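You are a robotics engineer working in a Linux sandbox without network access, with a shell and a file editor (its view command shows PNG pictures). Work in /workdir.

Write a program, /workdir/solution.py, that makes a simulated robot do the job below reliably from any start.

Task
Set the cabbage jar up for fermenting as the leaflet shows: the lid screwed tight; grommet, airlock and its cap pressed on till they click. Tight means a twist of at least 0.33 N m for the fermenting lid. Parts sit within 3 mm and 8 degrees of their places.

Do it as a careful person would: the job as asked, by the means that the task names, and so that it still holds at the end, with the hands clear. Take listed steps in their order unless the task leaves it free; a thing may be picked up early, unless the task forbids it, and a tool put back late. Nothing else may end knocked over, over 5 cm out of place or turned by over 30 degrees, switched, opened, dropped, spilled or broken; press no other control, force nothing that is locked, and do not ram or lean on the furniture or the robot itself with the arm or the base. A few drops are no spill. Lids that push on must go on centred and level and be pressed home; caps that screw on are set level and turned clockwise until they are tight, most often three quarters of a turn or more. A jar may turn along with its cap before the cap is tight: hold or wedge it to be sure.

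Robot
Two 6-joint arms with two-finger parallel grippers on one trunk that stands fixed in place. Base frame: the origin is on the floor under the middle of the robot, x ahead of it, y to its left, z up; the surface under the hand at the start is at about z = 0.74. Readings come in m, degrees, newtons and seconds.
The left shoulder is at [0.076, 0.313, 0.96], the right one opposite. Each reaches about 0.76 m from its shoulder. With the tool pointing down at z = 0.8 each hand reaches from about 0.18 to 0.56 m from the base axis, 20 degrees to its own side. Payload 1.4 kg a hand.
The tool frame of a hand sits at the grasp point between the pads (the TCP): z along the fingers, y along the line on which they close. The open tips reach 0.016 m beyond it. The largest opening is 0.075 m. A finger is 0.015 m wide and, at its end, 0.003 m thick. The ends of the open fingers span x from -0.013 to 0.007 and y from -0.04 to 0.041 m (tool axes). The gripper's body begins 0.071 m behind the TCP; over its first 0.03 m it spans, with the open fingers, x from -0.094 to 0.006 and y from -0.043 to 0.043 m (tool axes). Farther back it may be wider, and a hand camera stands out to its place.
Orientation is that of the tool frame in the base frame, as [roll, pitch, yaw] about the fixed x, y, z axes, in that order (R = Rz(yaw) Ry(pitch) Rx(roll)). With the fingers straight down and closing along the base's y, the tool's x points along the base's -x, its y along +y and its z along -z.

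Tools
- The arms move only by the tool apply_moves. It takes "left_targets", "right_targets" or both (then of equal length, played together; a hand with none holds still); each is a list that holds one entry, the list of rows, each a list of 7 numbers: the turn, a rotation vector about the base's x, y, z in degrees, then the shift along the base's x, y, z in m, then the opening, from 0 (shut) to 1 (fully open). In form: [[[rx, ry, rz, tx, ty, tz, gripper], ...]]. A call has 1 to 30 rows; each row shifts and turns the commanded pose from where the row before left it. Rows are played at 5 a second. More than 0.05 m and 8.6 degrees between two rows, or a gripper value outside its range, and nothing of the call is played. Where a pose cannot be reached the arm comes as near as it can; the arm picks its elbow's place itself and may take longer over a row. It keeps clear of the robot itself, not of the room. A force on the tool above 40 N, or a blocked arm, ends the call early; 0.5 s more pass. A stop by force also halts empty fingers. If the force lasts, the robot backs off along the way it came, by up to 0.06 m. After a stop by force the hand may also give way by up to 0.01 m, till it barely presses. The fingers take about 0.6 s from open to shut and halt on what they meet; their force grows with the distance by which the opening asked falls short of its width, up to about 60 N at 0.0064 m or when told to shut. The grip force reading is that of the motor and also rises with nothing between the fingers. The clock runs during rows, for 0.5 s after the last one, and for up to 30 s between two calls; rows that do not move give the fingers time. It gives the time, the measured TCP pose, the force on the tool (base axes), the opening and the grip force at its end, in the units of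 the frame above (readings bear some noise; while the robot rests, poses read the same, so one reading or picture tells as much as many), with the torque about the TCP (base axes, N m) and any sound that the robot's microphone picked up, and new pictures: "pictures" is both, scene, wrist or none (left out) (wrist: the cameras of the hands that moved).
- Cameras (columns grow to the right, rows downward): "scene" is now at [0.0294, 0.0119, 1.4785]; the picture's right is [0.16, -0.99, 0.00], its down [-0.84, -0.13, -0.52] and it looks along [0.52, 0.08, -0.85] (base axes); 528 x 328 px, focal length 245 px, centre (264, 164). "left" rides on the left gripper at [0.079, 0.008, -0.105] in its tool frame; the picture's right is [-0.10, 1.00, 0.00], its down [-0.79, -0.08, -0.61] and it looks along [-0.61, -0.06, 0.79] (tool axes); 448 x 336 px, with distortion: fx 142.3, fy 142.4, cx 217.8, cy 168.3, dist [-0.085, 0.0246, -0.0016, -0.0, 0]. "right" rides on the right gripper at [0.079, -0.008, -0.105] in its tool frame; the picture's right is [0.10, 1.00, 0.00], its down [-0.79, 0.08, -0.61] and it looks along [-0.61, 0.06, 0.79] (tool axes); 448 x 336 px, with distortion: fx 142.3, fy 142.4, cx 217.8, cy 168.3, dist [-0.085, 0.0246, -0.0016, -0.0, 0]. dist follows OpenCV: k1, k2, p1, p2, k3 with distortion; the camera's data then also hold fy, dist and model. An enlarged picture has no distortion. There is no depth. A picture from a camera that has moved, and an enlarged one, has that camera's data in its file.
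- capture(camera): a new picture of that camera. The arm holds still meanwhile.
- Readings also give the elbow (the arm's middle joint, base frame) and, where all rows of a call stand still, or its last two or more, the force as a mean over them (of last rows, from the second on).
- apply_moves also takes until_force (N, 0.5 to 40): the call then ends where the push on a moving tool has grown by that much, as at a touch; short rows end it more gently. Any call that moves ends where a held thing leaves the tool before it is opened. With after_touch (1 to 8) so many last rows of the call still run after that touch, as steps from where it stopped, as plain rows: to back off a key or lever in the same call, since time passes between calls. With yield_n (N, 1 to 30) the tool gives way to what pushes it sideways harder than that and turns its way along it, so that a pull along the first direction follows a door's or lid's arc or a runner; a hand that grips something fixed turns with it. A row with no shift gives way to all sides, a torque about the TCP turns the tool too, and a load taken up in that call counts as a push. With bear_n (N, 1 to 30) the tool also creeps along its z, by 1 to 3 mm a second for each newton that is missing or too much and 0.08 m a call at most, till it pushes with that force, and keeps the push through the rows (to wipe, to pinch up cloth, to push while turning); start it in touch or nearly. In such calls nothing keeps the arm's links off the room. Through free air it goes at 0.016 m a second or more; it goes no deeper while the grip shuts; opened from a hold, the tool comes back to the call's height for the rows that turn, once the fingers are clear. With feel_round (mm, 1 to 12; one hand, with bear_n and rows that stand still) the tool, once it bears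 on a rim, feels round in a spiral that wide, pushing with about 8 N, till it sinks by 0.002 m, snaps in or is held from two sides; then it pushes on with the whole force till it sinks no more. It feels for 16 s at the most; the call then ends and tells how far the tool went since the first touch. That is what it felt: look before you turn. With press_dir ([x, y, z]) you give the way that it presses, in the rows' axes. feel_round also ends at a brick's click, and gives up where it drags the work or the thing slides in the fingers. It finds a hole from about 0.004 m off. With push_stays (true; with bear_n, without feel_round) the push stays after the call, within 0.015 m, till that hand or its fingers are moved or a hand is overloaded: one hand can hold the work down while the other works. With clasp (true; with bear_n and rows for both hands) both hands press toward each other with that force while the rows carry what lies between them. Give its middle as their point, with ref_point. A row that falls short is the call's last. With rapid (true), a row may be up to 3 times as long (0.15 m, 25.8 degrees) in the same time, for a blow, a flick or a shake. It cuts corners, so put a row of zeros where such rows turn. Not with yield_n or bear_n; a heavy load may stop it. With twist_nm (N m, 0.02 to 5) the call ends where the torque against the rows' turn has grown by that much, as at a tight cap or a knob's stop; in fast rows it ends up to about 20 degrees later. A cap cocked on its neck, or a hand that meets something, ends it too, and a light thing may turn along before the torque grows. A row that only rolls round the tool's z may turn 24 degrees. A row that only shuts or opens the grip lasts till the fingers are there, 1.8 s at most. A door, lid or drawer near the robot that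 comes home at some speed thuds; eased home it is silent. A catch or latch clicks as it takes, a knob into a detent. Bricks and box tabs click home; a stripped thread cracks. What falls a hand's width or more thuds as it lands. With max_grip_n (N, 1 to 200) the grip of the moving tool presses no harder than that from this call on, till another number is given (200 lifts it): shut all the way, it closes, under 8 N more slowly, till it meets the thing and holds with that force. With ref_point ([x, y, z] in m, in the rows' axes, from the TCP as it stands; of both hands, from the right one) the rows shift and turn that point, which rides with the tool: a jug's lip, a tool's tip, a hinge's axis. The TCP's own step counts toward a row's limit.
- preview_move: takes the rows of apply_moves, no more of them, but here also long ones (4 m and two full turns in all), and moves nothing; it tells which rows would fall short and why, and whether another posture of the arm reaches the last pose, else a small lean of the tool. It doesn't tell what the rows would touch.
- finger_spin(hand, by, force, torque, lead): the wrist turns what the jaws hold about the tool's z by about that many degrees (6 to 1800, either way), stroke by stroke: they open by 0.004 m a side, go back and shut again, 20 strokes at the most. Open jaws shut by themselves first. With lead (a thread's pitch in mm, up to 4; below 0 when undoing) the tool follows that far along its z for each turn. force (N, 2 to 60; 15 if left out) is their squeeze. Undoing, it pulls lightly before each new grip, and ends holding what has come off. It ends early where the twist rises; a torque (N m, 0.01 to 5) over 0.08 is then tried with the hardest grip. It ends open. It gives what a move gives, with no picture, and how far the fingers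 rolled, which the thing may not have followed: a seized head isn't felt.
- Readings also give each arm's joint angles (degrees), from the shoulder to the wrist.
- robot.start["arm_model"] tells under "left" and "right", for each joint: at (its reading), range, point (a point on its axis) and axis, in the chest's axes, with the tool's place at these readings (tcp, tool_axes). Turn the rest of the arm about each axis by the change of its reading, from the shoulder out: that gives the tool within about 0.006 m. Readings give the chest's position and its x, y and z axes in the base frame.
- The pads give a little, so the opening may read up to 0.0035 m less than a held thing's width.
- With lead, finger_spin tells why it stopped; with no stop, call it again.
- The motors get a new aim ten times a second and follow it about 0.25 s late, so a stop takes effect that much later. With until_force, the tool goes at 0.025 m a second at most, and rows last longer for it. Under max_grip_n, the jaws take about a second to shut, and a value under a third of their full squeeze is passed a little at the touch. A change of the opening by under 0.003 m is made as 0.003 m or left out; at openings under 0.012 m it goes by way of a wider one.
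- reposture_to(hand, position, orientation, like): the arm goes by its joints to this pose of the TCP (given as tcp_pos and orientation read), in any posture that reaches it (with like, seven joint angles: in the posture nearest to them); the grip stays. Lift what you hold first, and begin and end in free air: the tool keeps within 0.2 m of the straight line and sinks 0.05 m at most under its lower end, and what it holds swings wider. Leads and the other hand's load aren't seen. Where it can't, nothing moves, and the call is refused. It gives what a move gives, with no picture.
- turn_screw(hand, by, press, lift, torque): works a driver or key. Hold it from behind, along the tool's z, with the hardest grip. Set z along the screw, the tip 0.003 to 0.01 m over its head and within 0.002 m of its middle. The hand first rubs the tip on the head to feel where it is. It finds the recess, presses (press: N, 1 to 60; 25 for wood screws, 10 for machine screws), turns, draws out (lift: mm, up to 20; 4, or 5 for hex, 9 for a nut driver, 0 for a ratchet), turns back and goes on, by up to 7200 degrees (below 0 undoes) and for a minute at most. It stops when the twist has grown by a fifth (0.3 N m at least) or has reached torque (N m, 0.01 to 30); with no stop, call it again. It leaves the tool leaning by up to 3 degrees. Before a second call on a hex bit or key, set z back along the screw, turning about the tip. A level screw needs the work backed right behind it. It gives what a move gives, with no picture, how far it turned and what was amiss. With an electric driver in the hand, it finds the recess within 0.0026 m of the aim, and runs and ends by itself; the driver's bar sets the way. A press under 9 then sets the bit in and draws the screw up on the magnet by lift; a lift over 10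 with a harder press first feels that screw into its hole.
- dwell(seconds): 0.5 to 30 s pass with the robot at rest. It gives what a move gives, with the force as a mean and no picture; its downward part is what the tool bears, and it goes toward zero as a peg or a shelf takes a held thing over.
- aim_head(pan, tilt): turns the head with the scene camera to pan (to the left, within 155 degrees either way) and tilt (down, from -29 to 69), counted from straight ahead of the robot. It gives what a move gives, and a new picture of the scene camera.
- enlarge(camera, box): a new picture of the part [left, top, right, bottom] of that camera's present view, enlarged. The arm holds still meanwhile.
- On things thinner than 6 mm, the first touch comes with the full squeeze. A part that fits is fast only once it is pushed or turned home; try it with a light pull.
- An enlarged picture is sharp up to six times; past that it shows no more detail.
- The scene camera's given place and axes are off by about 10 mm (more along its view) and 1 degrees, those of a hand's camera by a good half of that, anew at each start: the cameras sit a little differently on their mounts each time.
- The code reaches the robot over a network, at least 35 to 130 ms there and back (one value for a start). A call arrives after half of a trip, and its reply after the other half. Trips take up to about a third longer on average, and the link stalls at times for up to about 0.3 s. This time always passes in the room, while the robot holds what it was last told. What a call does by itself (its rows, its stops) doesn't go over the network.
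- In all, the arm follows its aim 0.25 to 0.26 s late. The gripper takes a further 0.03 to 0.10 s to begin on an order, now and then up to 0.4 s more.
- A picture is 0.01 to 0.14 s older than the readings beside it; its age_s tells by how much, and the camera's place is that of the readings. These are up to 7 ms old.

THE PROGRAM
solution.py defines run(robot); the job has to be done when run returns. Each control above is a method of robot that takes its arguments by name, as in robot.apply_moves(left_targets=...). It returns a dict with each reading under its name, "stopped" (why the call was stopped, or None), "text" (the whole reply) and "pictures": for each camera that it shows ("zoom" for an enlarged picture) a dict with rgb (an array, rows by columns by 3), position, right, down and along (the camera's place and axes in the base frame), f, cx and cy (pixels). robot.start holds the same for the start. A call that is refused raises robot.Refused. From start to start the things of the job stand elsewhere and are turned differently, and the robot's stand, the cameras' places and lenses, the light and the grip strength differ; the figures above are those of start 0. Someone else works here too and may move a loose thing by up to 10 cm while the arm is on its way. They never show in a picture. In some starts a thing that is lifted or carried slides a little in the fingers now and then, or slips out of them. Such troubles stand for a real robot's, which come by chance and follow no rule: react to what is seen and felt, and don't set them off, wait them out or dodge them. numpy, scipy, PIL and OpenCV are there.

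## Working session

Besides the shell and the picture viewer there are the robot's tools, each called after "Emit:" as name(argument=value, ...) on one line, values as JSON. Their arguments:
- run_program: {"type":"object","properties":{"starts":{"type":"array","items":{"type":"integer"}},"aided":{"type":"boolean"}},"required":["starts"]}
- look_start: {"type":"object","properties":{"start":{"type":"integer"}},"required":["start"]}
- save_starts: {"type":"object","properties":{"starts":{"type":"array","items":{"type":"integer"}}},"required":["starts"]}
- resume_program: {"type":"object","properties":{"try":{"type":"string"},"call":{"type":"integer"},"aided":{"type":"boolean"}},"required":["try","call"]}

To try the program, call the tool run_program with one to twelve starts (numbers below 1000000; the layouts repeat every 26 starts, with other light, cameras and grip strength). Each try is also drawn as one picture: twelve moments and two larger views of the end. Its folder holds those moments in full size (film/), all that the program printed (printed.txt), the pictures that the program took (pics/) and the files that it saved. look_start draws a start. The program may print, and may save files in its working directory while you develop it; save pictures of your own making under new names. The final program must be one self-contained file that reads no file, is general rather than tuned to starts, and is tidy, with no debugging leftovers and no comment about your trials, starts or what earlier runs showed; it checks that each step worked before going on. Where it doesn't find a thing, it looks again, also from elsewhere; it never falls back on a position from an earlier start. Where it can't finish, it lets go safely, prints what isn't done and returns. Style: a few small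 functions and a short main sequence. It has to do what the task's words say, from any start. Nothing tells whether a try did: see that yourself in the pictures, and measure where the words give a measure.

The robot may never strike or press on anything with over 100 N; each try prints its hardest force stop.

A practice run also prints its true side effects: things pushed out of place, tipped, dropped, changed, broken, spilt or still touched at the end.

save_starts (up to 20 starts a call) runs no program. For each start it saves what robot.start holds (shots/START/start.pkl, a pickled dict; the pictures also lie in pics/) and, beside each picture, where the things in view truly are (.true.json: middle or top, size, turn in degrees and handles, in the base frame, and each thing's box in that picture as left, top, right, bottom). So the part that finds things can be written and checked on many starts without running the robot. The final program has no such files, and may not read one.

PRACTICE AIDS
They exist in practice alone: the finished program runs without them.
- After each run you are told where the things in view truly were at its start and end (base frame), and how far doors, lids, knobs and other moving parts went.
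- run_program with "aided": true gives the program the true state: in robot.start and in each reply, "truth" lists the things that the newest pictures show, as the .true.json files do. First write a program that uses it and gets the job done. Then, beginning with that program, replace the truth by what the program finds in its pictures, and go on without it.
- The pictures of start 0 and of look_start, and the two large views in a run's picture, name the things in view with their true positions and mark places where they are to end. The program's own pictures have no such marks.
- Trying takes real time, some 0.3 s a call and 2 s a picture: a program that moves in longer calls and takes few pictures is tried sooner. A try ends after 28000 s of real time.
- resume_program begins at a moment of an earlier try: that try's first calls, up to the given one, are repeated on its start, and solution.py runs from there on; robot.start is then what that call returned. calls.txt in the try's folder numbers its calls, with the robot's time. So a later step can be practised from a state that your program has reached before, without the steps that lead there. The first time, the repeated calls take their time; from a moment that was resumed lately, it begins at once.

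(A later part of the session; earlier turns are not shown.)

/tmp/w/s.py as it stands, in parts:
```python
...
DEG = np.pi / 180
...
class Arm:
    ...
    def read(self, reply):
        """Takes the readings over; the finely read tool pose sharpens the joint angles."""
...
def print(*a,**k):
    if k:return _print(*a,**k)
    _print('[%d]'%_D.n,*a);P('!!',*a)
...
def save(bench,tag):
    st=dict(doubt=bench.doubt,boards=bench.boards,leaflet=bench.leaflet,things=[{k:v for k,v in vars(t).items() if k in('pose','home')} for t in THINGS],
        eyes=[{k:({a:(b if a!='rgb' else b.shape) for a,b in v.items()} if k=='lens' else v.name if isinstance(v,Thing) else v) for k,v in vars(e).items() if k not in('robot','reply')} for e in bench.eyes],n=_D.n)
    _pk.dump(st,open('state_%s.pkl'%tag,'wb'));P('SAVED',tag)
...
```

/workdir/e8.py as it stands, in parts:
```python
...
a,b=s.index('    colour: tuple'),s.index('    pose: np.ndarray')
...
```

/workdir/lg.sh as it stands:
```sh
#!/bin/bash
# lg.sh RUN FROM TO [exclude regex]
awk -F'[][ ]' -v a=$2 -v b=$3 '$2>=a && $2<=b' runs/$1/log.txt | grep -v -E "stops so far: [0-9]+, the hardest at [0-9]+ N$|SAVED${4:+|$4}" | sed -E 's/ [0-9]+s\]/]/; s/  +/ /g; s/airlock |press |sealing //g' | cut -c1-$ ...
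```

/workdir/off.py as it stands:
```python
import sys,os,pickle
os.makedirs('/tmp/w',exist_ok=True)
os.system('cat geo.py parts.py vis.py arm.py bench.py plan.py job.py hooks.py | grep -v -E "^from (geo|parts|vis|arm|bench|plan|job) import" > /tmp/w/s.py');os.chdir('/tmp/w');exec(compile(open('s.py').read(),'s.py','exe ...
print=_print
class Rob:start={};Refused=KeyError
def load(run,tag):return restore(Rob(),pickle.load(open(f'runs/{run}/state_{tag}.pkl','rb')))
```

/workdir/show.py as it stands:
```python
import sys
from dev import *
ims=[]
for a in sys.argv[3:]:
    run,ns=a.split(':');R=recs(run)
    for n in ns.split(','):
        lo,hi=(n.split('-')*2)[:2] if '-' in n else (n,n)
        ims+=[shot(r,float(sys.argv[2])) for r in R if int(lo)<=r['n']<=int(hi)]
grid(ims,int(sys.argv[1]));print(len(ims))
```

Emit:
run_program(starts=[110,111,112,113,114,115,116,117,118,119,120,121], aided=true)

```text
start 110: the program ran to its end; ended at 1393 s after 812 calls; force stops 0; side effects: none; picture: runs/048_start110/film.png
truly, at the start (base frame, m): cabbage jar middle [0.465, 0.095, 0.811], turned 134.0 degrees; press disc middle [0.437, 0.216, 0.768], turned -2.0 degrees; stoneware weight middle [0.571, 0.21, 0.764], turned -134.0 degrees; sealing ring middle [0.447, 0.31, 0.76], turned -90.0 degrees; airlock float middle [0.4, -0.165, 0.752], turned -21.0 degrees; fermenting lid middle [0.541, 0.359, 0.766], turned -163.0 degrees; rubber grommet middle [0.531, -0.05, 0.759], turned 5.0 degrees; airlock body middle [0.472, 0.025, 0.757], turned 75.0 degrees; airlock cap middle [0.495, -0.15, 0.755], turned 157.0 degrees; red hose plug middle [0.438, -0.441, 0.756], turned 5.0 degrees; red hose plug middle [0.438, -0.479, 0.756], turned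 -19.0 degrees; green hose plug middle [0.438, -0.401, 0.756], turned -15.0 degrees; green hose plug middle [0.438, -0.363, 0.756], turned 10.0 degrees; jar weight board middle [0.502, 0.27, 0.748], turned -90.0 degrees; long hose board middle [0.552, -0.46, 0.744], turned -90.0 degrees; airlock board middle [0.502, -0.07, 0.753], turned -90.0 degrees
truly, at the end (base frame, m): cabbage jar middle [0.261, -0.004, 0.811], turned 103.0 degrees; press disc middle [0.262, -0.004, 0.86], turned -50.0 degrees; stoneware weight middle [0.261, -0.004, 0.86], turned -156.0 degrees; airlock float middle [0.259, -0.006, 0.959], turned -90.0 degrees; fermenting lid middle [0.261, -0.004, 0.886], turned 82.0 degrees; rubber grommet middle [0.261, -0.004, 0.905], turned 64.0 degrees; airlock body middle [0.261, -0.004, 0.94], turned 11.0 degrees; airlock cap middle [0.261, -0.004, 0.978], turned -100.0 degrees; green hose plug middle [0.438, -0.401, 0.756], turned -15.0 degrees; red hose plug middle [0.438, -0.441, 0.756], turned 5.0 degrees; green hose plug middle [0.438, -0.363, 0.756], turned 10.0 degrees; red hose plug middle [0.438, -0.479, 0.756], turned -19.0 degrees; jar weight board middle [0.502, 0.27, 0.748], turned -90.0 degrees; long hose board middle [0.552, -0.46, 0.744], turned -90.0 degrees; green hose middle [0.576, -0.381, 0.752]; red hose middle [0.576, -0.461, 0.752]
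[178] weight: stopped in row 8 (left hand): the held thing left the tool; the commanded pose is now the measured one
[812] real 2252 s, 185 views, settle 1.8

start 111: the program ran to its end; ended at 1341 s after 789 calls; force stops 0; side effects: none; picture: runs/048_start111/film.png
truly, at the start (base frame, m): cabbage jar middle [0.457, 0.094, 0.811], turned 176.0 degrees; press disc middle [0.447, 0.225, 0.768], turned -90.0 degrees; stoneware weight middle [0.546, 0.201, 0.764], turned 88.0 degrees; sealing ring middle [0.447, 0.31, 0.76], turned -90.0 degrees; airlock float middle [0.408, -0.131, 0.766], turned -57.0 degrees; fermenting lid middle [0.568, 0.34, 0.766], turned 35.0 degrees; rubber grommet middle [0.46, 0.013, 0.752], turned 27.0 degrees; airlock body middle [0.509, -0.089, 0.766], turned -75.0 degrees; airlock cap middle [0.477, -0.147, 0.756], turned 178.0 degrees; black hose plug middle [0.438, 0.583, 0.756], turned -37.0 degrees; airlock board middle [0.508, -0.075, 0.753], turned -87.0 degrees; black hose plug middle [0.438, 0.621, 0.756], turned 36.0 degrees; green hose plug middle [0.438, -0.363, 0.756], turned 10.0 degrees; yellow hose plug middle [0.438, 0.659, 0.756], turned -13.0 degrees; green hose plug middle [0.438, -0.401, 0.756], turned -15.0 degrees; yellow hose plug middle [0.438, 0.697, 0.756], turned 13.0 degrees
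truly, at the end (base frame, m): cabbage jar middle [0.257, -0.022, 0.811], turned 145.0 degrees; press disc middle [0.259, -0.022, 0.86], turned -150.0 degrees; stoneware weight middle [0.259, -0.021, 0.86], turned 71.0 degrees; airlock float middle [0.258, -0.02, 0.959], turned -32.0 degrees; fermenting lid middle [0.257, -0.022, 0.886], turned -80.0 degrees; rubber grommet middle [0.257, -0.022, 0.905], turned 49.0 degrees; airlock body middle [0.257, -0.022, 0.94], turned 48.0 degrees; airlock cap middle [0.257, -0.022, 0.978], turned -142.0 degrees; green hose plug middle [0.438, -0.401, 0.756], turned -15.0 degrees; red hose plug middle [0.438, -0.441, 0.756], turned 5.0 degrees; green hose plug middle [0.438, -0.363, 0.756], turned 10.0 degrees; red hose plug middle [0.438, -0.479, 0.756], turned -19.0 degrees; jar weight board middle [0.502, 0.27, 0.748], turned -90.0 degrees; long hose board middle [0.552, -0.46, 0.744], turned -90.0 degrees; green hose middle [0.576, -0.381, 0.752]; red hose middle [0.576, -0.461, 0.752]
[142] weight: stopped in row 8 (left hand): the held thing left the tool; the commanded pose is now the measured one
[584] airlock body: a pose is out of reach
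[789] real 2182 s, 189 views, settle 1.5

start 112: the program ran to its end; ended at 1153 s after 702 calls; force stops 0; side effects: none; picture: runs/048_start112/film.png
truly, at the start (base frame, m): cabbage jar middle [0.482, 0.045, 0.811], turned -90.0 degrees; press disc middle [0.437, 0.177, 0.768], turned 110.0 degrees; stoneware weight middle [0.577, 0.14, 0.764], turned 63.0 degrees; sealing ring middle [0.447, 0.26, 0.76], turned -90.0 degrees; airlock float middle [0.491, -0.159, 0.766], turned -180.0 degrees; fermenting lid middle [0.559, 0.32, 0.764], turned 139.0 degrees; rubber grommet middle [0.524, -0.07, 0.76], turned -70.0 degrees; airlock body middle [0.589, -0.087, 0.766], turned -90.0 degrees; airlock cap middle [0.431, -0.167, 0.756], turned 154.0 degrees; black hose plug middle [0.438, 0.533, 0.756], turned -37.0 degrees; black hose plug middle [0.438, 0.571, 0.756], turned 36.0 degrees; airlock board middle [0.502, -0.12, 0.753], turned -90.0 degrees; yellow hose plug middle [0.438, 0.609, 0.756], turned -13.0 degrees; yellow hose plug middle [0.438, 0.647, 0.756], turned 13.0 degrees; green hose plug middle [0.438, -0.413, 0.756], turned 10.0 degrees; black hose middle [0.542, 0.552, 0.753]
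truly, at the end (base frame, m): cabbage jar middle [0.264, -0.011, 0.811], turned -121.0 degrees; press disc middle [0.263, -0.01, 0.86], turned 67.0 degrees; stoneware weight middle [0.262, -0.01, 0.86], turned 19.0 degrees; sealing ring middle [0.264, -0.01, 0.881], turned -70.0 degrees; airlock float middle [0.266, -0.01, 0.959], turned -144.0 degrees; fermenting lid middle [0.264, -0.011, 0.886], turned 56.0 degrees; rubber grommet middle [0.264, -0.011, 0.905], turned -13.0 degrees; airlock body middle [0.264, -0.011, 0.94], turned -104.0 degrees; airlock cap middle [0.264, -0.011, 0.978], turned -164.0 degrees; green hose plug middle [0.438, -0.413, 0.756], turned 10.0 degrees; green hose plug middle [0.438, -0.451, 0.756], turned -15.0 degrees; red hose plug middle [0.438, -0.491, 0.756], turned 5.0 degrees; red hose plug middle [0.438, -0.529, 0.756], turned -19.0 degrees; long hose board middle [0.552, -0.51, 0.744], turned -90.0 degrees; green hose middle [0.576, -0.431, 0.752]; black hose middle [0.542, 0.552, 0.753]
[702] real 1904 s, 166 views, settle 1.9

start 113: the program ran to its end; ended at 1383 s after 798 calls; force stops 0; side effects: none; picture: runs/048_start113/film.png
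truly, at the start (base frame, m): cabbage jar middle [0.481, 0.11, 0.811], turned 105.0 degrees; press disc middle [0.462, 0.234, 0.768], turned 5.0 degrees; stoneware weight middle [0.557, 0.225, 0.764], turned -90.0 degrees; sealing ring middle [0.447, 0.31, 0.76], turned -90.0 degrees; airlock float middle [0.407, -0.004, 0.766], turned -32.0 degrees; fermenting lid middle [0.552, 0.31, 0.766], turned -90.0 degrees; rubber grommet middle [0.48, -0.063, 0.759], turned 88.0 degrees; airlock body middle [0.576, -0.072, 0.766], turned 56.0 degrees; airlock cap middle [0.576, -0.029, 0.756], turned -117.0 degrees; red hose plug middle [0.438, -0.441, 0.756], turned 5.0 degrees; green hose plug middle [0.438, -0.401, 0.756], turned -15.0 degrees; red hose plug middle [0.438, -0.479, 0.756], turned -19.0 degrees; green hose plug middle [0.438, -0.363, 0.756], turned 10.0 degrees; black hose plug middle [0.438, 0.583, 0.756], turned -37.0 degrees; black hose plug middle [0.438, 0.621, 0.756], turned 36.0 degrees; yellow hose plug middle [0.438, 0.659, 0.756], turned -13.0 degrees
truly, at the end (base frame, m): cabbage jar middle [0.26, -0.019, 0.811], turned 71.0 degrees; press disc middle [0.26, -0.02, 0.86], turned -54.0 degrees; stoneware weight middle [0.259, -0.019, 0.86], turned -163.0 degrees; airlock float middle [0.261, -0.018, 0.959], turned -34.0 degrees; fermenting lid middle [0.26, -0.019, 0.886], turned -178.0 degrees; rubber grommet middle [0.26, -0.019, 0.905], turned 90.0 degrees; airlock body middle [0.26, -0.019, 0.94], turned 67.0 degrees; airlock cap middle [0.26, -0.019, 0.978], turned -89.0 degrees; green hose plug middle [0.438, -0.401, 0.756], turned -15.0 degrees; red hose plug middle [0.438, -0.441, 0.756], turned 5.0 degrees; green hose plug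 middle [0.438, -0.363, 0.756], turned 10.0 degrees; red hose plug middle [0.438, -0.479, 0.756], turned -19.0 degrees; jar weight board middle [0.502, 0.27, 0.748], turned -90.0 degrees; long hose board middle [0.552, -0.46, 0.744], turned -90.0 degrees; green hose middle [0.576, -0.381, 0.752]; red hose middle [0.576, -0.461, 0.752]
[798] real 2255 s, 175 views, settle 2.0

start 114: the program ran to its end; ended at 1365 s after 821 calls; force stops 0; side effects: none; picture: runs/048_start114/film.png
truly, at the start (base frame, m): cabbage jar middle [0.466, 0.164, 0.811], turned -172.0 degrees; press disc middle [0.38, 0.281, 0.765], turned 83.0 degrees; stoneware weight middle [0.573, 0.296, 0.764], turned -37.0 degrees; sealing ring middle [0.447, 0.36, 0.76], turned -90.0 degrees; airlock float middle [0.445, -0.049, 0.766], turned -165.0 degrees; fermenting lid middle [0.557, 0.423, 0.763], turned 96.0 degrees; rubber grommet middle [0.426, 0.046, 0.759], turned -136.0 degrees; airlock body middle [0.534, -0.083, 0.766], turned 25.0 degrees; airlock cap middle [0.572, 0.061, 0.755], turned -95.0 degrees; jar weight board middle [0.502, 0.32, 0.748], turned -90.0 degrees; airlock board middle [0.502, -0.02, 0.753], turned -90.0 degrees; green hose plug middle [0.438, -0.313, 0.756], turned 10.0 degrees; green hose plug middle [0.438, -0.351, 0.756], turned -15.0 degrees; fermenting jar leaflet middle [0.732, 0.145, 0.873], turned -90.0 degrees; red hose plug middle [0.438, -0.391, 0.756], turned 5.0 degrees
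truly, at the end (base frame, m): cabbage jar middle [0.268, -0.009, 0.811], turned 142.0 degrees; press disc middle [0.268, -0.011, 0.86], turned 34.0 degrees; stoneware weight middle [0.268, -0.01, 0.86], turned -101.0 degrees; airlock float middle [0.269, -0.008, 0.959], turned -130.0 degrees; fermenting lid middle [0.268, -0.009, 0.886], turned 15.0 degrees; rubber grommet middle [0.268, -0.009, 0.905], turned -153.0 degrees; airlock body middle [0.268, -0.009, 0.94], turned -63.0 degrees; airlock cap middle [0.268, -0.009, 0.978], turned -96.0 degrees; red hose plug middle [0.438, -0.429, 0.756], turned -19.0 degrees; red hose plug middle [0.438, -0.391, 0.756], turned 5.0 degrees; green hose plug middle [0.438, -0.351, 0.756], turned -15.0 degrees; green hose plug middle [0.438, -0.313, 0.756], turned 10.0 degrees; jar weight board middle [0.502, 0.32, 0.748], turned -90.0 degrees; long hose board middle [0.552, -0.41, 0.744], turned -90.0 degrees; red hose middle [0.576, -0.411, 0.752]; green hose middle [0.576, -0.331, 0.752]
[821] real 2241 s, 175 views, settle 2.5

start 115: the program ran to its end; ended at 1298 s after 804 calls; force stops 0; side effects: none; picture: runs/048_start115/film.png
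truly, at the start (base frame, m): cabbage jar middle [0.519, -0.015, 0.811], turned -48.0 degrees; press disc middle [0.447, 0.125, 0.768], turned -90.0 degrees; stoneware weight middle [0.56, 0.107, 0.764], turned -78.0 degrees; sealing ring middle [0.447, 0.21, 0.76], turned -90.0 degrees; airlock float middle [0.6, -0.149, 0.766], turned 85.0 degrees; fermenting lid middle [0.562, 0.233, 0.766], turned 172.0 degrees; rubber grommet middle [0.462, -0.111, 0.759], turned 91.0 degrees; airlock body middle [0.527, -0.161, 0.766], turned -39.0 degrees; airlock cap middle [0.441, -0.224, 0.756], turned 56.0 degrees; black hose plug middle [0.438, 0.483, 0.756], turned -37.0 degrees; black hose plug middle [0.438, 0.521, 0.756], turned 36.0 degrees; yellow hose plug middle [0.438, 0.559, 0.756], turned -13.0 degrees; airlock board middle [0.504, -0.172, 0.753], turned -91.0 degrees; yellow hose plug middle [0.438, 0.597, 0.756], turned 13.0 degrees; green hose plug middle [0.438, -0.463, 0.756], turned 10.0 degrees; black hose middle [0.542, 0.502, 0.753]
truly, at the end (base frame, m): cabbage jar middle [0.265, -0.008, 0.811], turned -20.0 degrees; press disc middle [0.266, -0.009, 0.86], turned -126.0 degrees; stoneware weight middle [0.266, -0.009, 0.86], turned -113.0 degrees; sealing ring middle [0.267, -0.008, 0.881], turned -74.0 degrees; airlock float middle [0.265, -0.009, 0.959], turned 133.0 degrees; fermenting lid middle [0.265, -0.008, 0.886], turned 71.0 degrees; rubber grommet middle [0.265, -0.008, 0.905], turned 115.0 degrees; airlock body middle [0.265, -0.008, 0.94], turned -48.0 degrees; airlock cap middle [0.265, -0.008, 0.978], turned 89.0 degrees; green hose plug middle [0.438, -0.463, 0.756], turned 10.0 degrees; green hose plug middle [0.438,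 -0.501, 0.756], turned -15.0 degrees; black hose plug middle [0.438, 0.483, 0.756], turned -37.0 degrees; black hose plug middle [0.438, 0.521, 0.756], turned 36.0 degrees; black hose middle [0.542, 0.502, 0.753]; green hose middle [0.576, -0.481, 0.752]; long hose board middle [0.552, -0.56, 0.744], turned -90.0 degrees
[804] real 2102 s, 168 views, settle 2.2

start 116: the program ran to its end; ended at 1901 s after 1059 calls; force stops 0; side effects: none; picture: runs/048_start116/film.png
truly, at the start (base frame, m): cabbage jar middle [0.507, 0.052, 0.811], turned -1.0 degrees; press disc middle [0.447, 0.175, 0.768], turned -90.0 degrees; stoneware weight middle [0.557, 0.175, 0.764], turned -90.0 degrees; sealing ring middle [0.447, 0.26, 0.76], turned -90.0 degrees; airlock float middle [0.379, -0.145, 0.752], turned 87.0 degrees; fermenting lid middle [0.552, 0.26, 0.766], turned -90.0 degrees; rubber grommet middle [0.565, -0.072, 0.759], turned -106.0 degrees; airlock body middle [0.56, -0.279, 0.758], turned 95.0 degrees; airlock cap middle [0.477, -0.101, 0.756], turned 51.0 degrees; black hose plug middle [0.438, 0.533, 0.756], turned -37.0 degrees; black hose plug middle [0.438, 0.571, 0.756], turned 36.0 degrees; airlock board middle [0.502, -0.12, 0.753], turned -90.0 degrees; yellow hose plug middle [0.438, 0.609, 0.756], turned -13.0 degrees; yellow hose plug middle [0.438, 0.647, 0.756], turned 13.0 degrees; black hose middle [0.542, 0.552, 0.753]; green hose plug middle [0.438, -0.413, 0.756], turned 10.0 degrees
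truly, at the end (base frame, m): cabbage jar middle [0.231, 0.126, 0.786], turned 15.0 degrees; press disc middle [0.222, 0.178, 0.78], turned -170.0 degrees; stoneware weight middle [0.222, 0.179, 0.78], turned -166.0 degrees; airlock float middle [0.379, -0.145, 0.752], turned 87.0 degrees; fermenting lid middle [0.217, 0.2, 0.785], turned -169.0 degrees; rubber grommet middle [0.308, 0.257, 0.757], turned 29.0 degrees; airlock body middle [0.291, 0.287, 0.757], turned 29.0 degrees; airlock cap middle [0.477, -0.101, 0.756], turned 51.0 degrees; green hose plug middle [0.438, -0.413, 0.756], turned 10.0 degrees; green hose plug middle [0.438, -0.451, 0.756], turned -15.0 degrees; red hose plug middle [0.438, -0.491, 0.756], turned 5.0 degrees; red hose plug middle [0.438, -0.529, 0.756], turned -19.0 degrees; black hose middle [0.542, 0.552, 0.753]; jar weight board middle [0.502, 0.22, 0.748], turned -90.0 degrees; long hose board middle [0.552, -0.51, 0.744], turned -90.0 degrees; short hose board middle [0.552, 0.59, 0.744], turned -90.0 degrees
[215] sealing ring: the arm does not get where it is sent
[462] lid: the arm does not get where it is sent
[540] grommet: stopped in row 8 (right hand): the held thing left the tool; the commanded pose is now the measured one
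[566] grommet: the grommet is not where it was
[732] airlock body: the arm does not get where it is sent
[769] airlock body: the arm does not get where it is sent
[798] airlock body: the arm does not get where it is sent
[821] airlock body: the arm does not get where it is sent
[845] airlock body: the arm does not get where it is sent
[867] airlock body: the airlock body is not where it was
[886] airlock body: the airlock body is not where it was
[910] airlock body: the arm does not get where it is sent
[937] airlock body: the arm does not get where it is sent
[958] airlock body: the airlock body is not where it was
[985] airlock body: the arm does not get where it is sent
[1010] airlock body: the arm does not get where it is sent
[1034] airlock body: the arm does not get where it is sent
[1055] airlock body: the airlock body is not where it was
[1055] Not done: airlock body, airlock float, airlock cap
[1059] real 2983 s, 284 views, settle 2.6

start 117: the program ran to its end; ended at 1266 s after 782 calls; force stops 0; side effects: none; picture: runs/048_start117/film.png
truly, at the start (base frame, m): cabbage jar middle [0.521, 0.05, 0.811], turned -83.0 degrees; press disc middle [0.421, 0.174, 0.768], turned -107.0 degrees; stoneware weight middle [0.57, 0.156, 0.764], turned 45.0 degrees; sealing ring middle [0.447, 0.26, 0.76], turned -90.0 degrees; airlock float middle [0.605, -0.151, 0.766], turned 168.0 degrees; fermenting lid middle [0.552, 0.26, 0.766], turned -90.0 degrees; rubber grommet middle [0.425, -0.055, 0.759], turned -47.0 degrees; airlock body middle [0.522, -0.152, 0.766], turned 154.0 degrees; airlock cap middle [0.392, -0.188, 0.753], turned 10.0 degrees; black hose plug middle [0.438, 0.533, 0.756], turned -37.0 degrees; black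 hose plug middle [0.438, 0.571, 0.756], turned 36.0 degrees; airlock board middle [0.502, -0.12, 0.753], turned -90.0 degrees; yellow hose plug middle [0.438, 0.609, 0.756], turned -13.0 degrees; yellow hose plug middle [0.438, 0.647, 0.756], turned 13.0 degrees; black hose middle [0.542, 0.552, 0.753]; green hose plug middle [0.438, -0.413, 0.756], turned 10.0 degrees
truly, at the end (base frame, m): cabbage jar middle [0.259, -0.015, 0.811], turned -114.0 degrees; press disc middle [0.257, -0.015, 0.86], turned -141.0 degrees; stoneware weight middle [0.257, -0.015, 0.86], turned -12.0 degrees; airlock float middle [0.259, -0.015, 0.959], turned -153.0 degrees; fermenting lid middle [0.259, -0.015, 0.886], turned -143.0 degrees; rubber grommet middle [0.259, -0.015, 0.905], turned -49.0 degrees; airlock body middle [0.259, -0.015, 0.94], turned -78.0 degrees; airlock cap middle [0.259, -0.015, 0.978], turned 34.0 degrees; green hose plug middle [0.438, -0.413, 0.756], turned 10.0 degrees; green hose plug middle [0.438, -0.451, 0.756], turned -15.0 degrees; red hose plug middle [0.438, -0.491, 0.756], turned 5.0 degrees; red hose plug middle [0.438, -0.529, 0.756], turned -19.0 degrees; black hose plug middle [0.438, 0.533, 0.756], turned -37.0 degrees; jar weight board middle [0.502, 0.22, 0.748], turned -90.0 degrees; long hose board middle [0.552, -0.51, 0.744], turned -90.0 degrees; black hose middle [0.542, 0.552, 0.753]
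[782] real 2094 s, 175 views, settle 1.9

start 118: the program ran to its end; ended at 1717 s after 1026 calls; force stops 0; side effects: none; picture: runs/048_start118/film.png
truly, at the start (base frame, m): cabbage jar middle [0.47, 0.037, 0.811], turned -90.0 degrees; press disc middle [0.447, 0.175, 0.768], turned -90.0 degrees; stoneware weight middle [0.523, 0.171, 0.764], turned 24.0 degrees; sealing ring middle [0.447, 0.26, 0.76], turned -90.0 degrees; airlock float middle [0.493, -0.223, 0.752], turned -175.0 degrees; fermenting lid middle [0.564, 0.288, 0.766], turned 46.0 degrees; rubber grommet middle [0.486, -0.093, 0.759], turned -111.0 degrees; airlock body middle [0.514, -0.157, 0.766], turned 173.0 degrees; airlock cap middle [0.381, -0.118, 0.753], turned -123.0 degrees; black hose plug middle [0.438, 0.533, 0.756], turned -37.0 degrees; black hose plug middle [0.438, 0.571, 0.756], turned 36.0 degrees; airlock board middle [0.502, -0.12, 0.753], turned -90.0 degrees; yellow hose plug middle [0.438, 0.609, 0.756], turned -13.0 degrees; yellow hose plug middle [0.438, 0.647, 0.756], turned 13.0 degrees; black hose middle [0.542, 0.552, 0.753]; green hose plug middle [0.438, -0.413, 0.756], turned 10.0 degrees
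truly, at the end (base frame, m): cabbage jar middle [0.266, 0.01, 0.811], turned -119.0 degrees; press disc middle [0.266, 0.012, 0.86], turned -113.0 degrees; stoneware weight middle [0.265, 0.011, 0.86], turned -9.0 degrees; airlock float middle [0.267, 0.012, 0.959], turned -168.0 degrees; fermenting lid middle [0.266, 0.01, 0.886], turned -26.0 degrees; rubber grommet middle [0.266, 0.01, 0.905], turned -51.0 degrees; airlock body middle [0.266, 0.01, 0.94], turned -108.0 degrees; airlock cap middle [0.266, 0.01, 0.978], turned 20.0 degrees; green hose plug middle [0.438, -0.451, 0.756], turned -15.0 degrees; green hose plug middle [0.438, -0.413, 0.756], turned 10.0 degrees; red hose plug middle [0.438, -0.491, 0.756], turned 5.0 degrees; red hose plug middle [0.438, -0.529, 0.756], turned -19.0 degrees; black hose middle [0.542, 0.552, 0.753]; jar weight board middle [0.502, 0.22, 0.748], turned -90.0 degrees; long hose board middle [0.552, -0.51, 0.744], turned -90.0 degrees; green hose middle [0.576, -0.431, 0.752]
[617] grommet: stopped in row 3 (right hand): the held thing left the tool; the commanded pose is now the measured one
[941] airlock cap: the airlock cap goes in askew
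[1026] real 2695 s, 224 views, settle 2.1

start 119: the program ran to its end; ended at 1182 s after 707 calls; force stops 0; side effects: none; picture: runs/048_start119/film.png
truly, at the start (base frame, m): cabbage jar middle [0.452, 0.156, 0.811], turned -2.0 degrees; press disc middle [0.384, 0.272, 0.765], turned -14.0 degrees; stoneware weight middle [0.557, 0.275, 0.764], turned -90.0 degrees; sealing ring middle [0.447, 0.36, 0.76], turned -90.0 degrees; airlock float middle [0.381, 0.06, 0.758], turned -134.0 degrees; fermenting lid middle [0.551, 0.413, 0.765], turned -16.0 degrees; rubber grommet middle [0.416, -0.088, 0.759], turned 150.0 degrees; airlock body middle [0.588, -0.079, 0.766], turned 102.0 degrees; airlock cap middle [0.592, 0.028, 0.756], turned 128.0 degrees; airlock board middle [0.502, -0.02, 0.753], turned -90.0 degrees; black hose plug middle [0.438, 0.633, 0.756], turned -37.0 degrees; black hose plug middle [0.438, 0.671, 0.756], turned 36.0 degrees; yellow hose plug middle [0.438, 0.709, 0.756], turned -13.0 degrees; green hose plug middle [0.438, -0.313, 0.756], turned 10.0 degrees; yellow hose plug middle [0.438, 0.747, 0.756], turned 13.0 degrees; jar weight board middle [0.502, 0.32, 0.748], turned -90.0 degrees
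truly, at the end (base frame, m): cabbage jar middle [0.254, -0.019, 0.811], turned -49.0 degrees; press disc middle [0.254, -0.02, 0.86], turned -77.0 degrees; stoneware weight middle [0.254, -0.02, 0.86], turned -152.0 degrees; airlock float middle [0.255, -0.017, 0.959], turned -147.0 degrees; fermenting lid middle [0.254, -0.019, 0.886], turned -100.0 degrees; rubber grommet middle [0.254, -0.019, 0.905], turned 171.0 degrees; airlock body middle [0.254, -0.019, 0.94], turned 25.0 degrees; airlock cap middle [0.254, -0.019, 0.978], turned 97.0 degrees; red hose plug middle [0.438, -0.429, 0.756], turned -17.0 degrees; red hose plug middle [0.438, -0.391, 0.756], turned 0.0 degrees; green hose plug middle [0.438, -0.351, 0.756], turned -25.0 degrees; green hose plug middle [0.438, -0.313, 0.756], turned 21.0 degrees; jar weight board middle [0.502, 0.32, 0.748], turned -90.0 degrees; long hose board middle [0.552, -0.41, 0.744], turned -90.0 degrees; red hose middle [0.576, -0.411, 0.752]; green hose middle [0.576, -0.331, 0.752]
[707] real 1963 s, 159 views, settle 2.0

start 120: the program ran to its end; ended at 1347 s after 780 calls; force stops 0; side effects: none; picture: runs/048_start120/film.png
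truly, at the start (base frame, m): cabbage jar middle [0.481, 0.09, 0.811], turned -152.0 degrees; press disc middle [0.497, 0.225, 0.768], turned -90.0 degrees; stoneware weight middle [0.571, 0.215, 0.764], turned -121.0 degrees; sealing ring middle [0.497, 0.31, 0.76], turned -90.0 degrees; airlock float middle [0.537, -0.091, 0.766], turned 178.0 degrees; fermenting lid middle [0.596, 0.333, 0.766], turned -38.0 degrees; rubber grommet middle [0.647, -0.121, 0.759], turned -62.0 degrees; airlock body middle [0.447, -0.028, 0.766], turned -66.0 degrees; airlock cap middle [0.441, -0.147, 0.752], turned -52.0 degrees; black hose plug middle [0.488, 0.583, 0.756], turned -37.0 degrees; black hose plug middle [0.488, 0.621, 0.756], turned 36.0 degrees; yellow hose plug middle [0.488, 0.659, 0.756], turned -13.0 degrees; airlock board middle [0.552, -0.07, 0.753], turned -90.0 degrees; yellow hose plug middle [0.488, 0.697, 0.756], turned 13.0 degrees; green hose plug middle [0.488, -0.363, 0.756], turned 10.0 degrees; black hose middle [0.592, 0.602, 0.753]
truly, at the end (base frame, m): cabbage jar middle [0.248, -0.012, 0.811], turned 178.0 degrees; press disc middle [0.247, -0.014, 0.86], turned -142.0 degrees; stoneware weight middle [0.247, -0.013, 0.86], turned -178.0 degrees; airlock float middle [0.249, -0.012, 0.959], turned -155.0 degrees; fermenting lid middle [0.248, -0.012, 0.886], turned -88.0 degrees; rubber grommet middle [0.248, -0.012, 0.905], turned -17.0 degrees; airlock body middle [0.248, -0.012, 0.94], turned 90.0 degrees; airlock cap middle [0.248, -0.012, 0.978], turned -31.0 degrees; green hose plug middle [0.488, -0.401, 0.756], turned -15.0 degrees; red hose plug middle [0.488, -0.441, 0.756], turned 5.0 degrees; green hose plug middle [0.488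, -0.363, 0.756], turned 10.0 degrees; red hose plug middle [0.488, -0.479, 0.756], turned -19.0 degrees; black hose plug middle [0.488, 0.583, 0.756], turned -37.0 degrees; black hose plug middle [0.488, 0.621, 0.756], turned 36.0 degrees; long hose board middle [0.602, -0.46, 0.744], turned -90.0 degrees; jar weight board middle [0.552, 0.27, 0.748], turned -90.0 degrees
[519] airlock body: a pose is out of reach
[565] airlock body: the jar is not where it was
[780] real 2178 s, 190 views, settle 1.9

start 121: the program ran to its end; ended at 1407 s after 825 calls; force stops 0; side effects: none; picture: runs/048_start121/film.png
truly, at the start (base frame, m): cabbage jar middle [0.48, 0.049, 0.811], turned -95.0 degrees; press disc middle [0.447, 0.175, 0.768], turned -90.0 degrees; stoneware weight middle [0.569, 0.177, 0.764], turned 83.0 degrees; sealing ring middle [0.447, 0.26, 0.76], turned -90.0 degrees; airlock float middle [0.577, -0.024, 0.752], turned 179.0 degrees; fermenting lid middle [0.553, 0.291, 0.766], turned -81.0 degrees; rubber grommet middle [0.401, -0.142, 0.759], turned -22.0 degrees; airlock body middle [0.503, -0.165, 0.766], turned 134.0 degrees; airlock cap middle [0.501, -0.041, 0.755], turned 129.0 degrees; green hose plug middle [0.438, -0.451, 0.756], turned -15.0 degrees; red hose plug middle [0.438, -0.491, 0.756], turned 5.0 degrees; green hose plug middle [0.438, -0.413, 0.756], turned 10.0 degrees; black hose plug middle [0.438, 0.533, 0.756], turned -37.0 degrees; red hose plug middle [0.438, -0.529, 0.756], turned -19.0 degrees; black hose plug middle [0.438, 0.571, 0.756], turned 36.0 degrees; yellow hose plug middle [0.438, 0.609, 0.756], turned -13.0 degrees
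truly, at the end (base frame, m): cabbage jar middle [0.261, -0.001, 0.811], turned -129.0 degrees; press disc middle [0.261, -0.001, 0.86], turned -130.0 degrees; stoneware weight middle [0.261, 0.0, 0.86], turned -1.0 degrees; sealing ring middle [0.261, -0.001, 0.881], turned -67.0 degrees; airlock float middle [0.26, 0.0, 0.959], turned -76.0 degrees; fermenting lid middle [0.261, -0.001, 0.886], turned 174.0 degrees; rubber grommet middle [0.261, -0.001, 0.905], turned 7.0 degrees; airlock body middle [0.261, -0.001, 0.94], turned -35.0 degrees; airlock cap middle [0.261, -0.001, 0.978], turned 132.0 degrees; green hose plug middle [0.438, -0.413, 0.756], turned 10.0 degrees; green hose plug middle [0.438, -0.451, 0.756], turned -15.0 degrees; red hose plug middle [0.438, -0.491, 0.756], turned 5.0 degrees; red hose plug middle [0.438, -0.529, 0.756], turned -19.0 degrees; long hose board middle [0.552, -0.51, 0.744], turned -90.0 degrees; green hose middle [0.576, -0.431, 0.752]; black hose middle [0.542, 0.552, 0.753]
[135] weight: the weight is not where it was
[168] weight: stopped in row 8 (left hand): the held thing left the tool; the commanded pose is now the measured one
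[531] airlock body: the airlock body has slipped
[825] real 2241 s, 199 views, settle 1.9
```

```bash
cd /workdir; W=150 ./lg.sh 048_start116 195 216 "push"; echo ...; W=150 ./lg.sh 048_start116 440 463 "push"; echo ...;  W=150 ./lg.sh 048_start116 680 830 "push|gap 55" | head -70
```

```text
[201] see left ring q 0.91 step 0.8 err [-6.7 0.6 -3.9] tilt 0.7/0
[202] route ring left tilt 8 grip 6 4.5 q [ 8.2 44.8 91.6 41.4 79.7 -85.1] spare None 2.5s
[205] see left ring q 0.86 step 1.2 err [-7.3 0.5 -2.9] tilt 1.1/0
[207] see left ring q 0.88 step 0.3 err [-7.1 0.6 -3.1] tilt 1.6/0
[208] MOVED ring [0.447, 0.26, 0.76] [0.457, 0.261, 0.774]
[215] grasp left ring gap 20.6
[215] !! ring: the arm does not get where it is sent
...
[442] grasp left lid gap 40.2
[444] >> apply_moves stopped in row 20 (left hand): the torque grew by the amount asked; the commanded pose is now the measured one
[445] let go lid [ -4.1 3.0 131.2] TRUE rel [0.0 0.0] foot 128 tilt 0
[456] see left lid q 0.76 step 2.5 err [-7.0 -1.6 1.5] tilt 0.7/0
[458] see left lid q 0.56 step 0.6 err [-7.3 -1.8 1.3] tilt 0.9/0
[462] grasp left lid gap 54.6
[462] !! lid: the arm does not get where it is sent
...
[683] see right body q 0.75 step 1.6 err [ 4.4 2.4 -0.2] tilt 90.1/90
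[684] route body right tilt 60 grip 55 9 q [-30.3 36.0 128.0 34.4 63.5 55.3] spare None 7.7s
[688] see right body q 0.76 step 0.7 err [ 4.9 2.2 -0.1] tilt 89.9/90
[690] see right body q 0.78 step 0.2 err [ 4.7 2.2 -0.1] tilt 89.9/90
[694] grasp right body gap 34.7
[696] sight body q 0.79 0.79 moved [-0.7 -0.4 -0.8] 0.6 deg tilt 89.2
[700] see right lid q 0.87 step 0.9 err [ 3.4 1.1 -0.1] tilt 0.0/0
[700] see right grommet q 0.95 step 0.6 err [ 3.4 0.5 -0.1] tilt 0.0/0
[700] sight body q 0.65 0.88 0.87 0.95 moved [-0.8 0.7 6.0] 4.2 deg tilt 4.1 off [-1.7 4.1 50.4] TRUE rel [0.0 2.0] foot 206 tilt 3
[702] see right lid q 0.83 step 0.3 err [ 3.6 0.7 -0.1] tilt 0.0/0
[702] see right grommet q 0.93 step 0.3 err [ 3.8 0.5 -0.1] tilt 0.0/0
[702] sight body q 0.82 0.84 0.83 0.93 moved [-0.0 -0.0 0.1] 0.3 deg tilt 2.2 off [ 2.1 2.8 33.9] TRUE rel [2.0 1.0] foot 189 tilt 2
[705] see right lid q 0.80 step 0.2 err [ 3.7 0.4 -0.1] tilt 0.0/0
[705] see right grommet q 0.91 step 0.2 err [ 3.7 0.2 -0.1] tilt 0.0/0
[705] sight body q 0.85 0.84 0.80 0.91 moved [0.0 0.1 0.0] 0.2 deg tilt 1.1 off [-0.4 2.6 27.0] TRUE rel [-1.0 2.0] foot 182 tilt 1
[708] sight body q 0.85 0.85 moved [-0.4 0.0 0.7] 1.1 deg tilt 1.2
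[709] let go body [-0.9 1.6 5.8] TRUE rel [1.0 1.0] foot 161 tilt 2
[724] see left body q 0.69 step 3.0 err [ 3.7 3.2 -1.7] tilt 4.7/6
[724] see left lid q 0.67 step 3.1 err [ 3.0 4.8 -2.0] tilt 0.0/2
[724] see left grommet q 0.82 step 0.2 err [ 3.9 5.6 -2.0] tilt 0.0/2
[724] seated body 4.6 [ 1.2 -4.4 5.0] tilt 4.1 TRUE rel [-4.0 -5.0] foot 161 tilt 6
[728] see left body q 0.66 step 7.8 err [ 5.4 1.6 -3.8] tilt 6.5/9
[729] MOVED cabbage jar [0.256, 0.004, 0.814] [0.254, -0.003, 0.818]
[730] see left body q 0.71 step 14.5 err [ 5.4 1.4 -3.4] tilt 11.3/14
[731] >> apply_moves heard: snap
[732] grasp left body gap 50.1
[732] !! body: the arm does not get where it is sent
[737] >> apply_moves heard: pop, thud
[741] SEEK lid False [0.0 0.0 0.0] err [ -11.1 -197.4 101.0] tilt 0.0/91
[749] see scene body q 0.61 step 0.0 err [-3.4 33.4 1.4] tilt 86.9/90
[753] see left body q 0.68 step 110.3 err [-5.5 7.3 -0.8] tilt 89.4/90
[754] route body left tilt 60 grip 55 9 q [-29.1 36.6 132.0 27.6 65.3 55.9] spare None 7.4s
[757] see left body q 0.74 step 6.4 err [-7.2 13.2 0.2] tilt 88.5/90
[759] see left body q 0.76 step 1.3 err [-6.9 14.4 0.6] tilt 88.2/90
[769] grasp left body gap 49.9
[769] !! body: the arm does not get where it is sent
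[780] see scene body q 0.61 step 107.3 err [-0.4 37.4 1.6] tilt 86.9/90
[784] see left body q 0.65 step 107.4 err [-5.9 13.0 1.4] tilt 87.7/90
[785] route body left tilt 60 grip 55 9 q [-29.3 36.4 131.1 28.9 65.5 56.3] spare None 7.4s
[788] see left body q 0.74 step 2.2 err [-6.8 14.4 1.5] tilt 87.9/90
[790] see left body q 0.76 step 2.2 err [-7.6 16.3 1.9] tilt 87.0/90
[798] grasp left body gap 49.8
[798] !! body: the arm does not get where it is sent
[809] see scene jar q 0.50 step 130.6 err [-29.3 3.4 25.0] tilt 0.0/91
[809] see scene body q 0.61 step 109.4 err [-3.8 41.5 1.5] tilt 87.4/90
[813] see left body q 0.64 step 105.1 err [-7.9 16.9 2.0] tilt 87.1/90
[814] route body left tilt 50 grip 55 9 q [-33.0 45.5 123.2 38.1 59.2 49.1] spare None 6.8s
[817] see left body q 0.74 step 2.2 err [-7.9 14.9 1.6] tilt 87.7/90
[819] see left body q 0.77 step 0.8 err [-8.0 15.5 1.9] tilt 87.1/90
[821] grasp left body gap 49.6
[821] !! body: the arm does not get where it is sent
```

View /workdir/runs/048_start116/film.png

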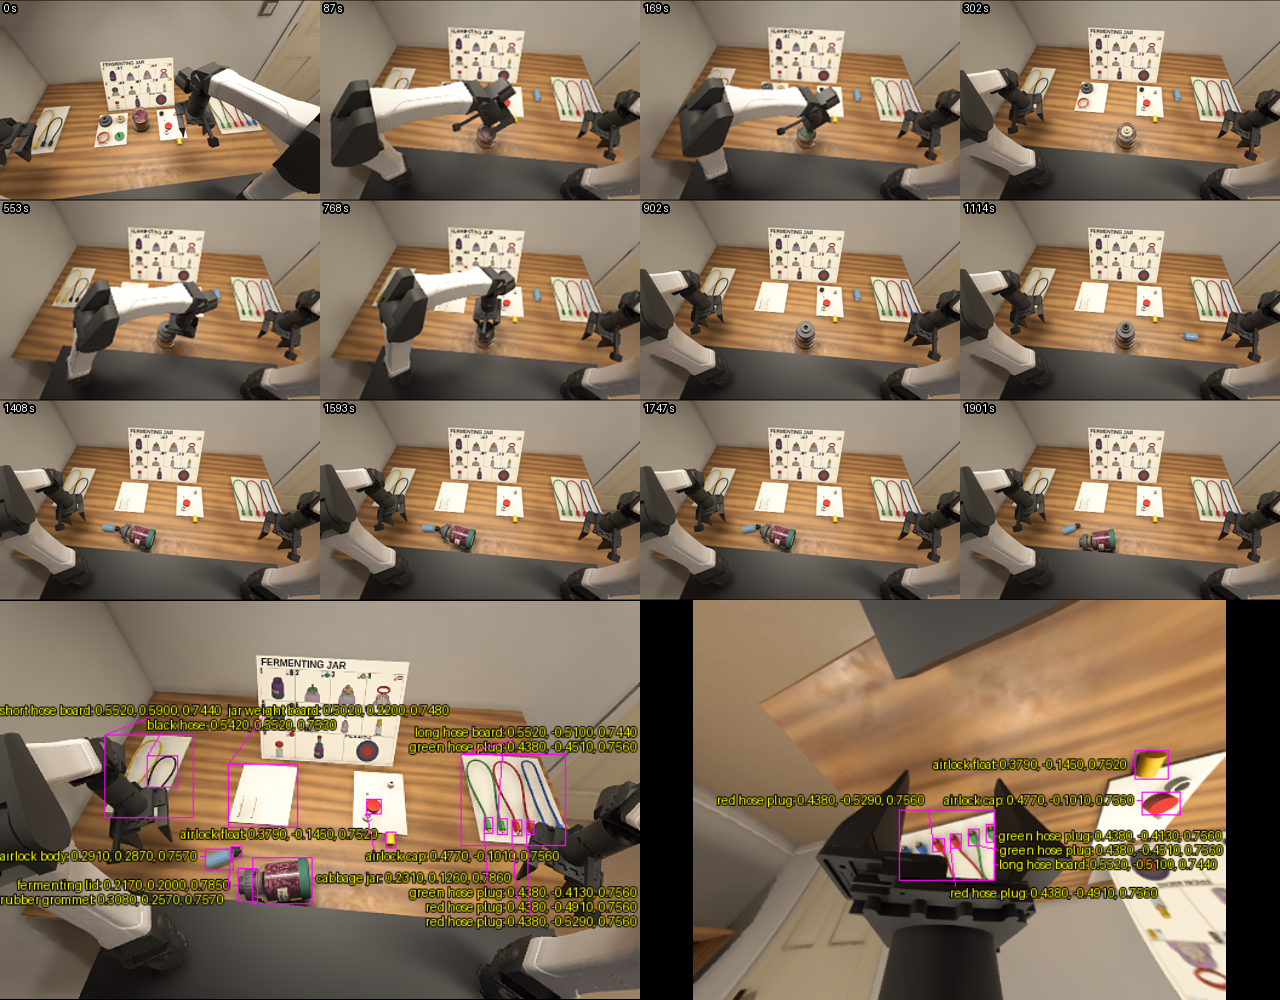

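```bash
cd /workdir && ls runs/048_start116/film | head -20; python - <<'END'
from PIL import Image
import glob
a=sorted(glob.glob('runs/048_start116/film/*'));b=sorted(glob.glob('runs/048_start117/film/*'))
ims=[Image.open(f).convert('RGB') for f in (a[1],a[2],b[1],b[2])]
print(ims[0].size)
w,h=ims[0].size;o=Image.new('RGB',(w*2,h*2))
for i,m in enumerate(ims):o.paste(m,(i%2*w,i//2*h))
o.thumbnail((1100,800));o.save('pics/b.png')
END
python show.py 4 0.6 048_start116:205,207,456,458,724,728,730,741
```

```text
00_0s.png
01_87s.png
02_169s.png
03_302s.png
04_553s.png
05_768s.png
06_902s.png
07_1114s.png
08_1408s.png
09_1593s.png
10_1747s.png
11_1901s.png
(640, 400)
8
```

View /workdir/pics/b.png

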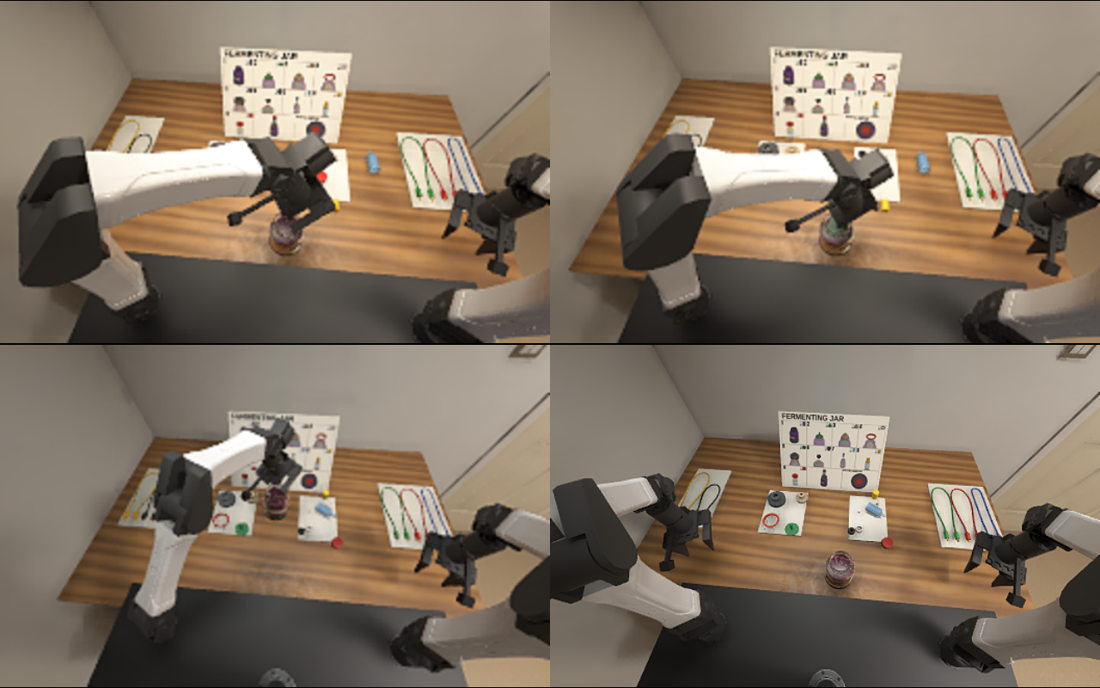

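View /workdir/pics/a.png

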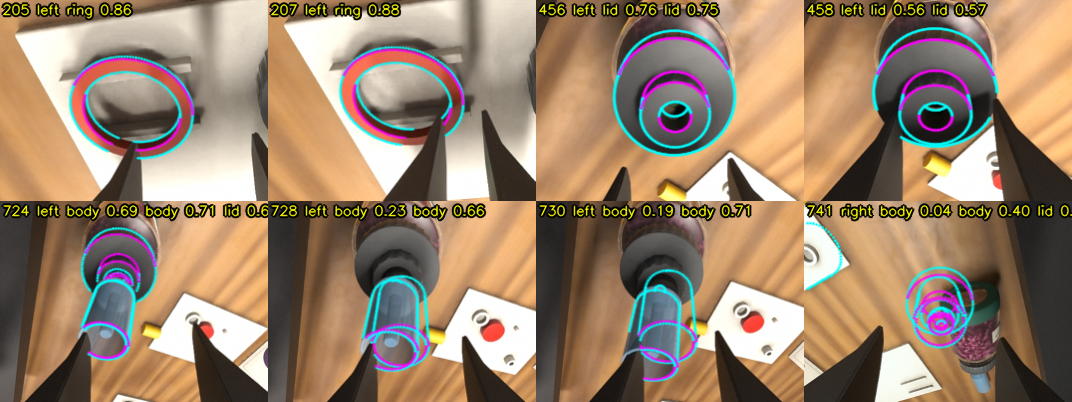

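```bash
cd /workdir && cat > t61.py <<'END'
exec(open('off.py').read())
import glob
for f in sorted(glob.glob('runs/04[268]_start*/state_jar.pkl')):
    st=pickle.load(open(f,'rb'));e=pickle.load(open(f.replace('_jar','_lid'),'rb'))
    print(f[5:17],*[(d['mount'][:3,3]-(0.079,s*0.008,-0.105))*1000 for d,s in zip(st['eyes'],(1,-1))],e['eyes'][0]['error'][:6]/DEG)
END
python t61.py; python show.py 4 0.7 048_start116:1-14
```

```text
042_start31/ [ 6.1  2.4 -2.0] [-9.1  4.4 10.9] [-0.4  0.2  1.1  1.3  0.2  0.5]
042_start43/ [ 1.5 -0.3  1.1] [-2.4 -5.1  6.6] [-0.4  1.1 -0.2  0.0 -2.5  1.8]
042_start44/ [-5.5 -5.7  7.5] [-4.5  4.8  1.6] [ 0.0 -0.5  1.4 -1.7 -0.1  4.0]
042_start48/ [ 1.2 -0.3  0.9] [ 4.9 -5.5  2.2] [ 1.1 -0.7  0.7 -2.2  0.7  2.9]
042_start50/ [ 0.3 -0.7  3.2] [-3.7 -0.9 -2.2] [ 0.6 -0.2  0.1 -1.8  0.8  3.1]
042_start66/ [ 0.4 -2.5 -5.0] [ 3.2  6.3 -8.9] [ 0.8 -0.4  0.4  2.8 -0.5  0.2]
042_start68/ [ 1.2 -0.3  1.0] [-2.9 -0.9 -1.6] [ 0.5 -1.0  1.0 -3.0  0.9  0.7]
042_start69/ [ 0.4 -1.6  7.1] [ 7.1 -3.2  0.1] [-0.2  0.6  0.8 -0.1 -2.0  2.1]
042_start70/ [ 0.2 -6.2  4.3] [ 2.1 -2.4  1.0] [-0.7  0.6  0.1 -0.2  0.0  3.9]
042_start76/ [-0.8  0.5  1.7] [-9.4  5.5  2.6] [ 0.5 -0.2  0.2 -2.3  0.3  2.5]
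046_start100 [ 4.1 -3.1 -4.3] [3.0 1.8 4.3] [ 0.2  0.4  0.1 -2.8  0.8  3.1]
046_start101 [ 7.1  0.6 -3.3] [-2.6  1.2 15.2] [ 0.2  0.6  0.1 -0.2  0.2  1.3]
046_start102 [-4.0  7.1  3.7] [ 2.9 -0.2 -5.6] [ 0.6  0.0  0.5 -2.5 -0.5  2.4]
046_start103 [6.5 9.3 1.7] [2.8 2.9 7.8] [-1.0  0.3 -0.1 -0.4  1.4 -1.6]
046_start104 [ 2.4  3.8 -0.4] [-7.6 -4.3 14.3] [ 0.8 -0.5  0.5 -3.0  2.7 -1.9]
046_start105 [-4.5  1.6 -5.2] [ 1.3  3.8 -6.0] [-0.5  0.4 -0.5  1.1  0.3 -1.7]
046_start106 [13.9 -2.3 -6.5] [-5.1  1.5  6.3] [-0.8  0.1 -0.7  3.2 -1.6  2.7]
046_start107 [-0.0 -2.8  3.7] [-4.5 -0.8 -3.1] [ 0.7  0.9 -0.1  0.5  2.8  0.1]
046_start108 [ 7.2 -0.3 -1.2] [-7.1  1.6 -1.0] [ 0.6 -0.5  0.7 -1.4  0.6  2.3]
046_start109 [-0.5  2.8  0.1] [ 3.3 -3.1  1.7] [ 0.2  0.6  0.3  0.2 -0.4 -1.5]
048_start110 [-6.8  7.4 -1.9] [-2.3  4.7  7.8] [ 0.3  1.0 -0.1  1.7  1.8  2.5]
048_start111 [ 2.2  1.6 -0.7] [ 0.5  0.1 -3.9] [ 0.2  0.3 -0.2 -0.1  1.6  1.9]
048_start112 [  8.2  -0.1 -12.5] [-2.8  4.2  0.1] [ 1.0  0.5  0.3 -0.4  2.8  7.0]
048_start113 [-8.5 -2.7 -0.1] [-4.7 -0.0  0.5] [-0.1  0.7  0.1 -0.6  1.9 -1.4]
048_start114 [-5.6  1.4 10.4] [-1.6 -2.6  0.1] [ 0.3  1.2 -0.1  0.3 -0.0  3.6]
048_start115 [ 2.6 -2.9  1.6] [ 2.2  5.6 -6.7] [ 1.3  0.3 -0.6 -0.1  0.5  1.4]
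048_start116 [ 1.5 -0.2  1.0] [-4.1 -0.2 -5.1] [ 0.8 -0.6  0.1  0.9  1.5 -0.4]
048_start117 [-2.3 -3.0 -5.6] [ 5.1 -1.0 -5.5] [-0.5  0.4 -0.4 -0.2  0.6 -2.6]
048_start118 [-7.0 -0.1  7.5] [3.2 2.0 5.1] [-0.6  1.1 -1.1  4.6 -1.2  1.9]
048_start119 [-6.2  0.6  7.0] [ 3.0 -0.4 -3.4] [-0.1 -0.1  1.0 -2.9  1.3  3.2]
048_start120 [-2.1 -4.5  5.4] [-2.1 -5.6  8.5] [-0.1  0.5  0.6 -3.8 -0.8  0.7]
048_start121 [ 4.9  1.1 -0.3] [ 3.0 -5.5 -0.8] [-0.7  0.4  0.3 -0.7 -2.0  3.5]
3
```

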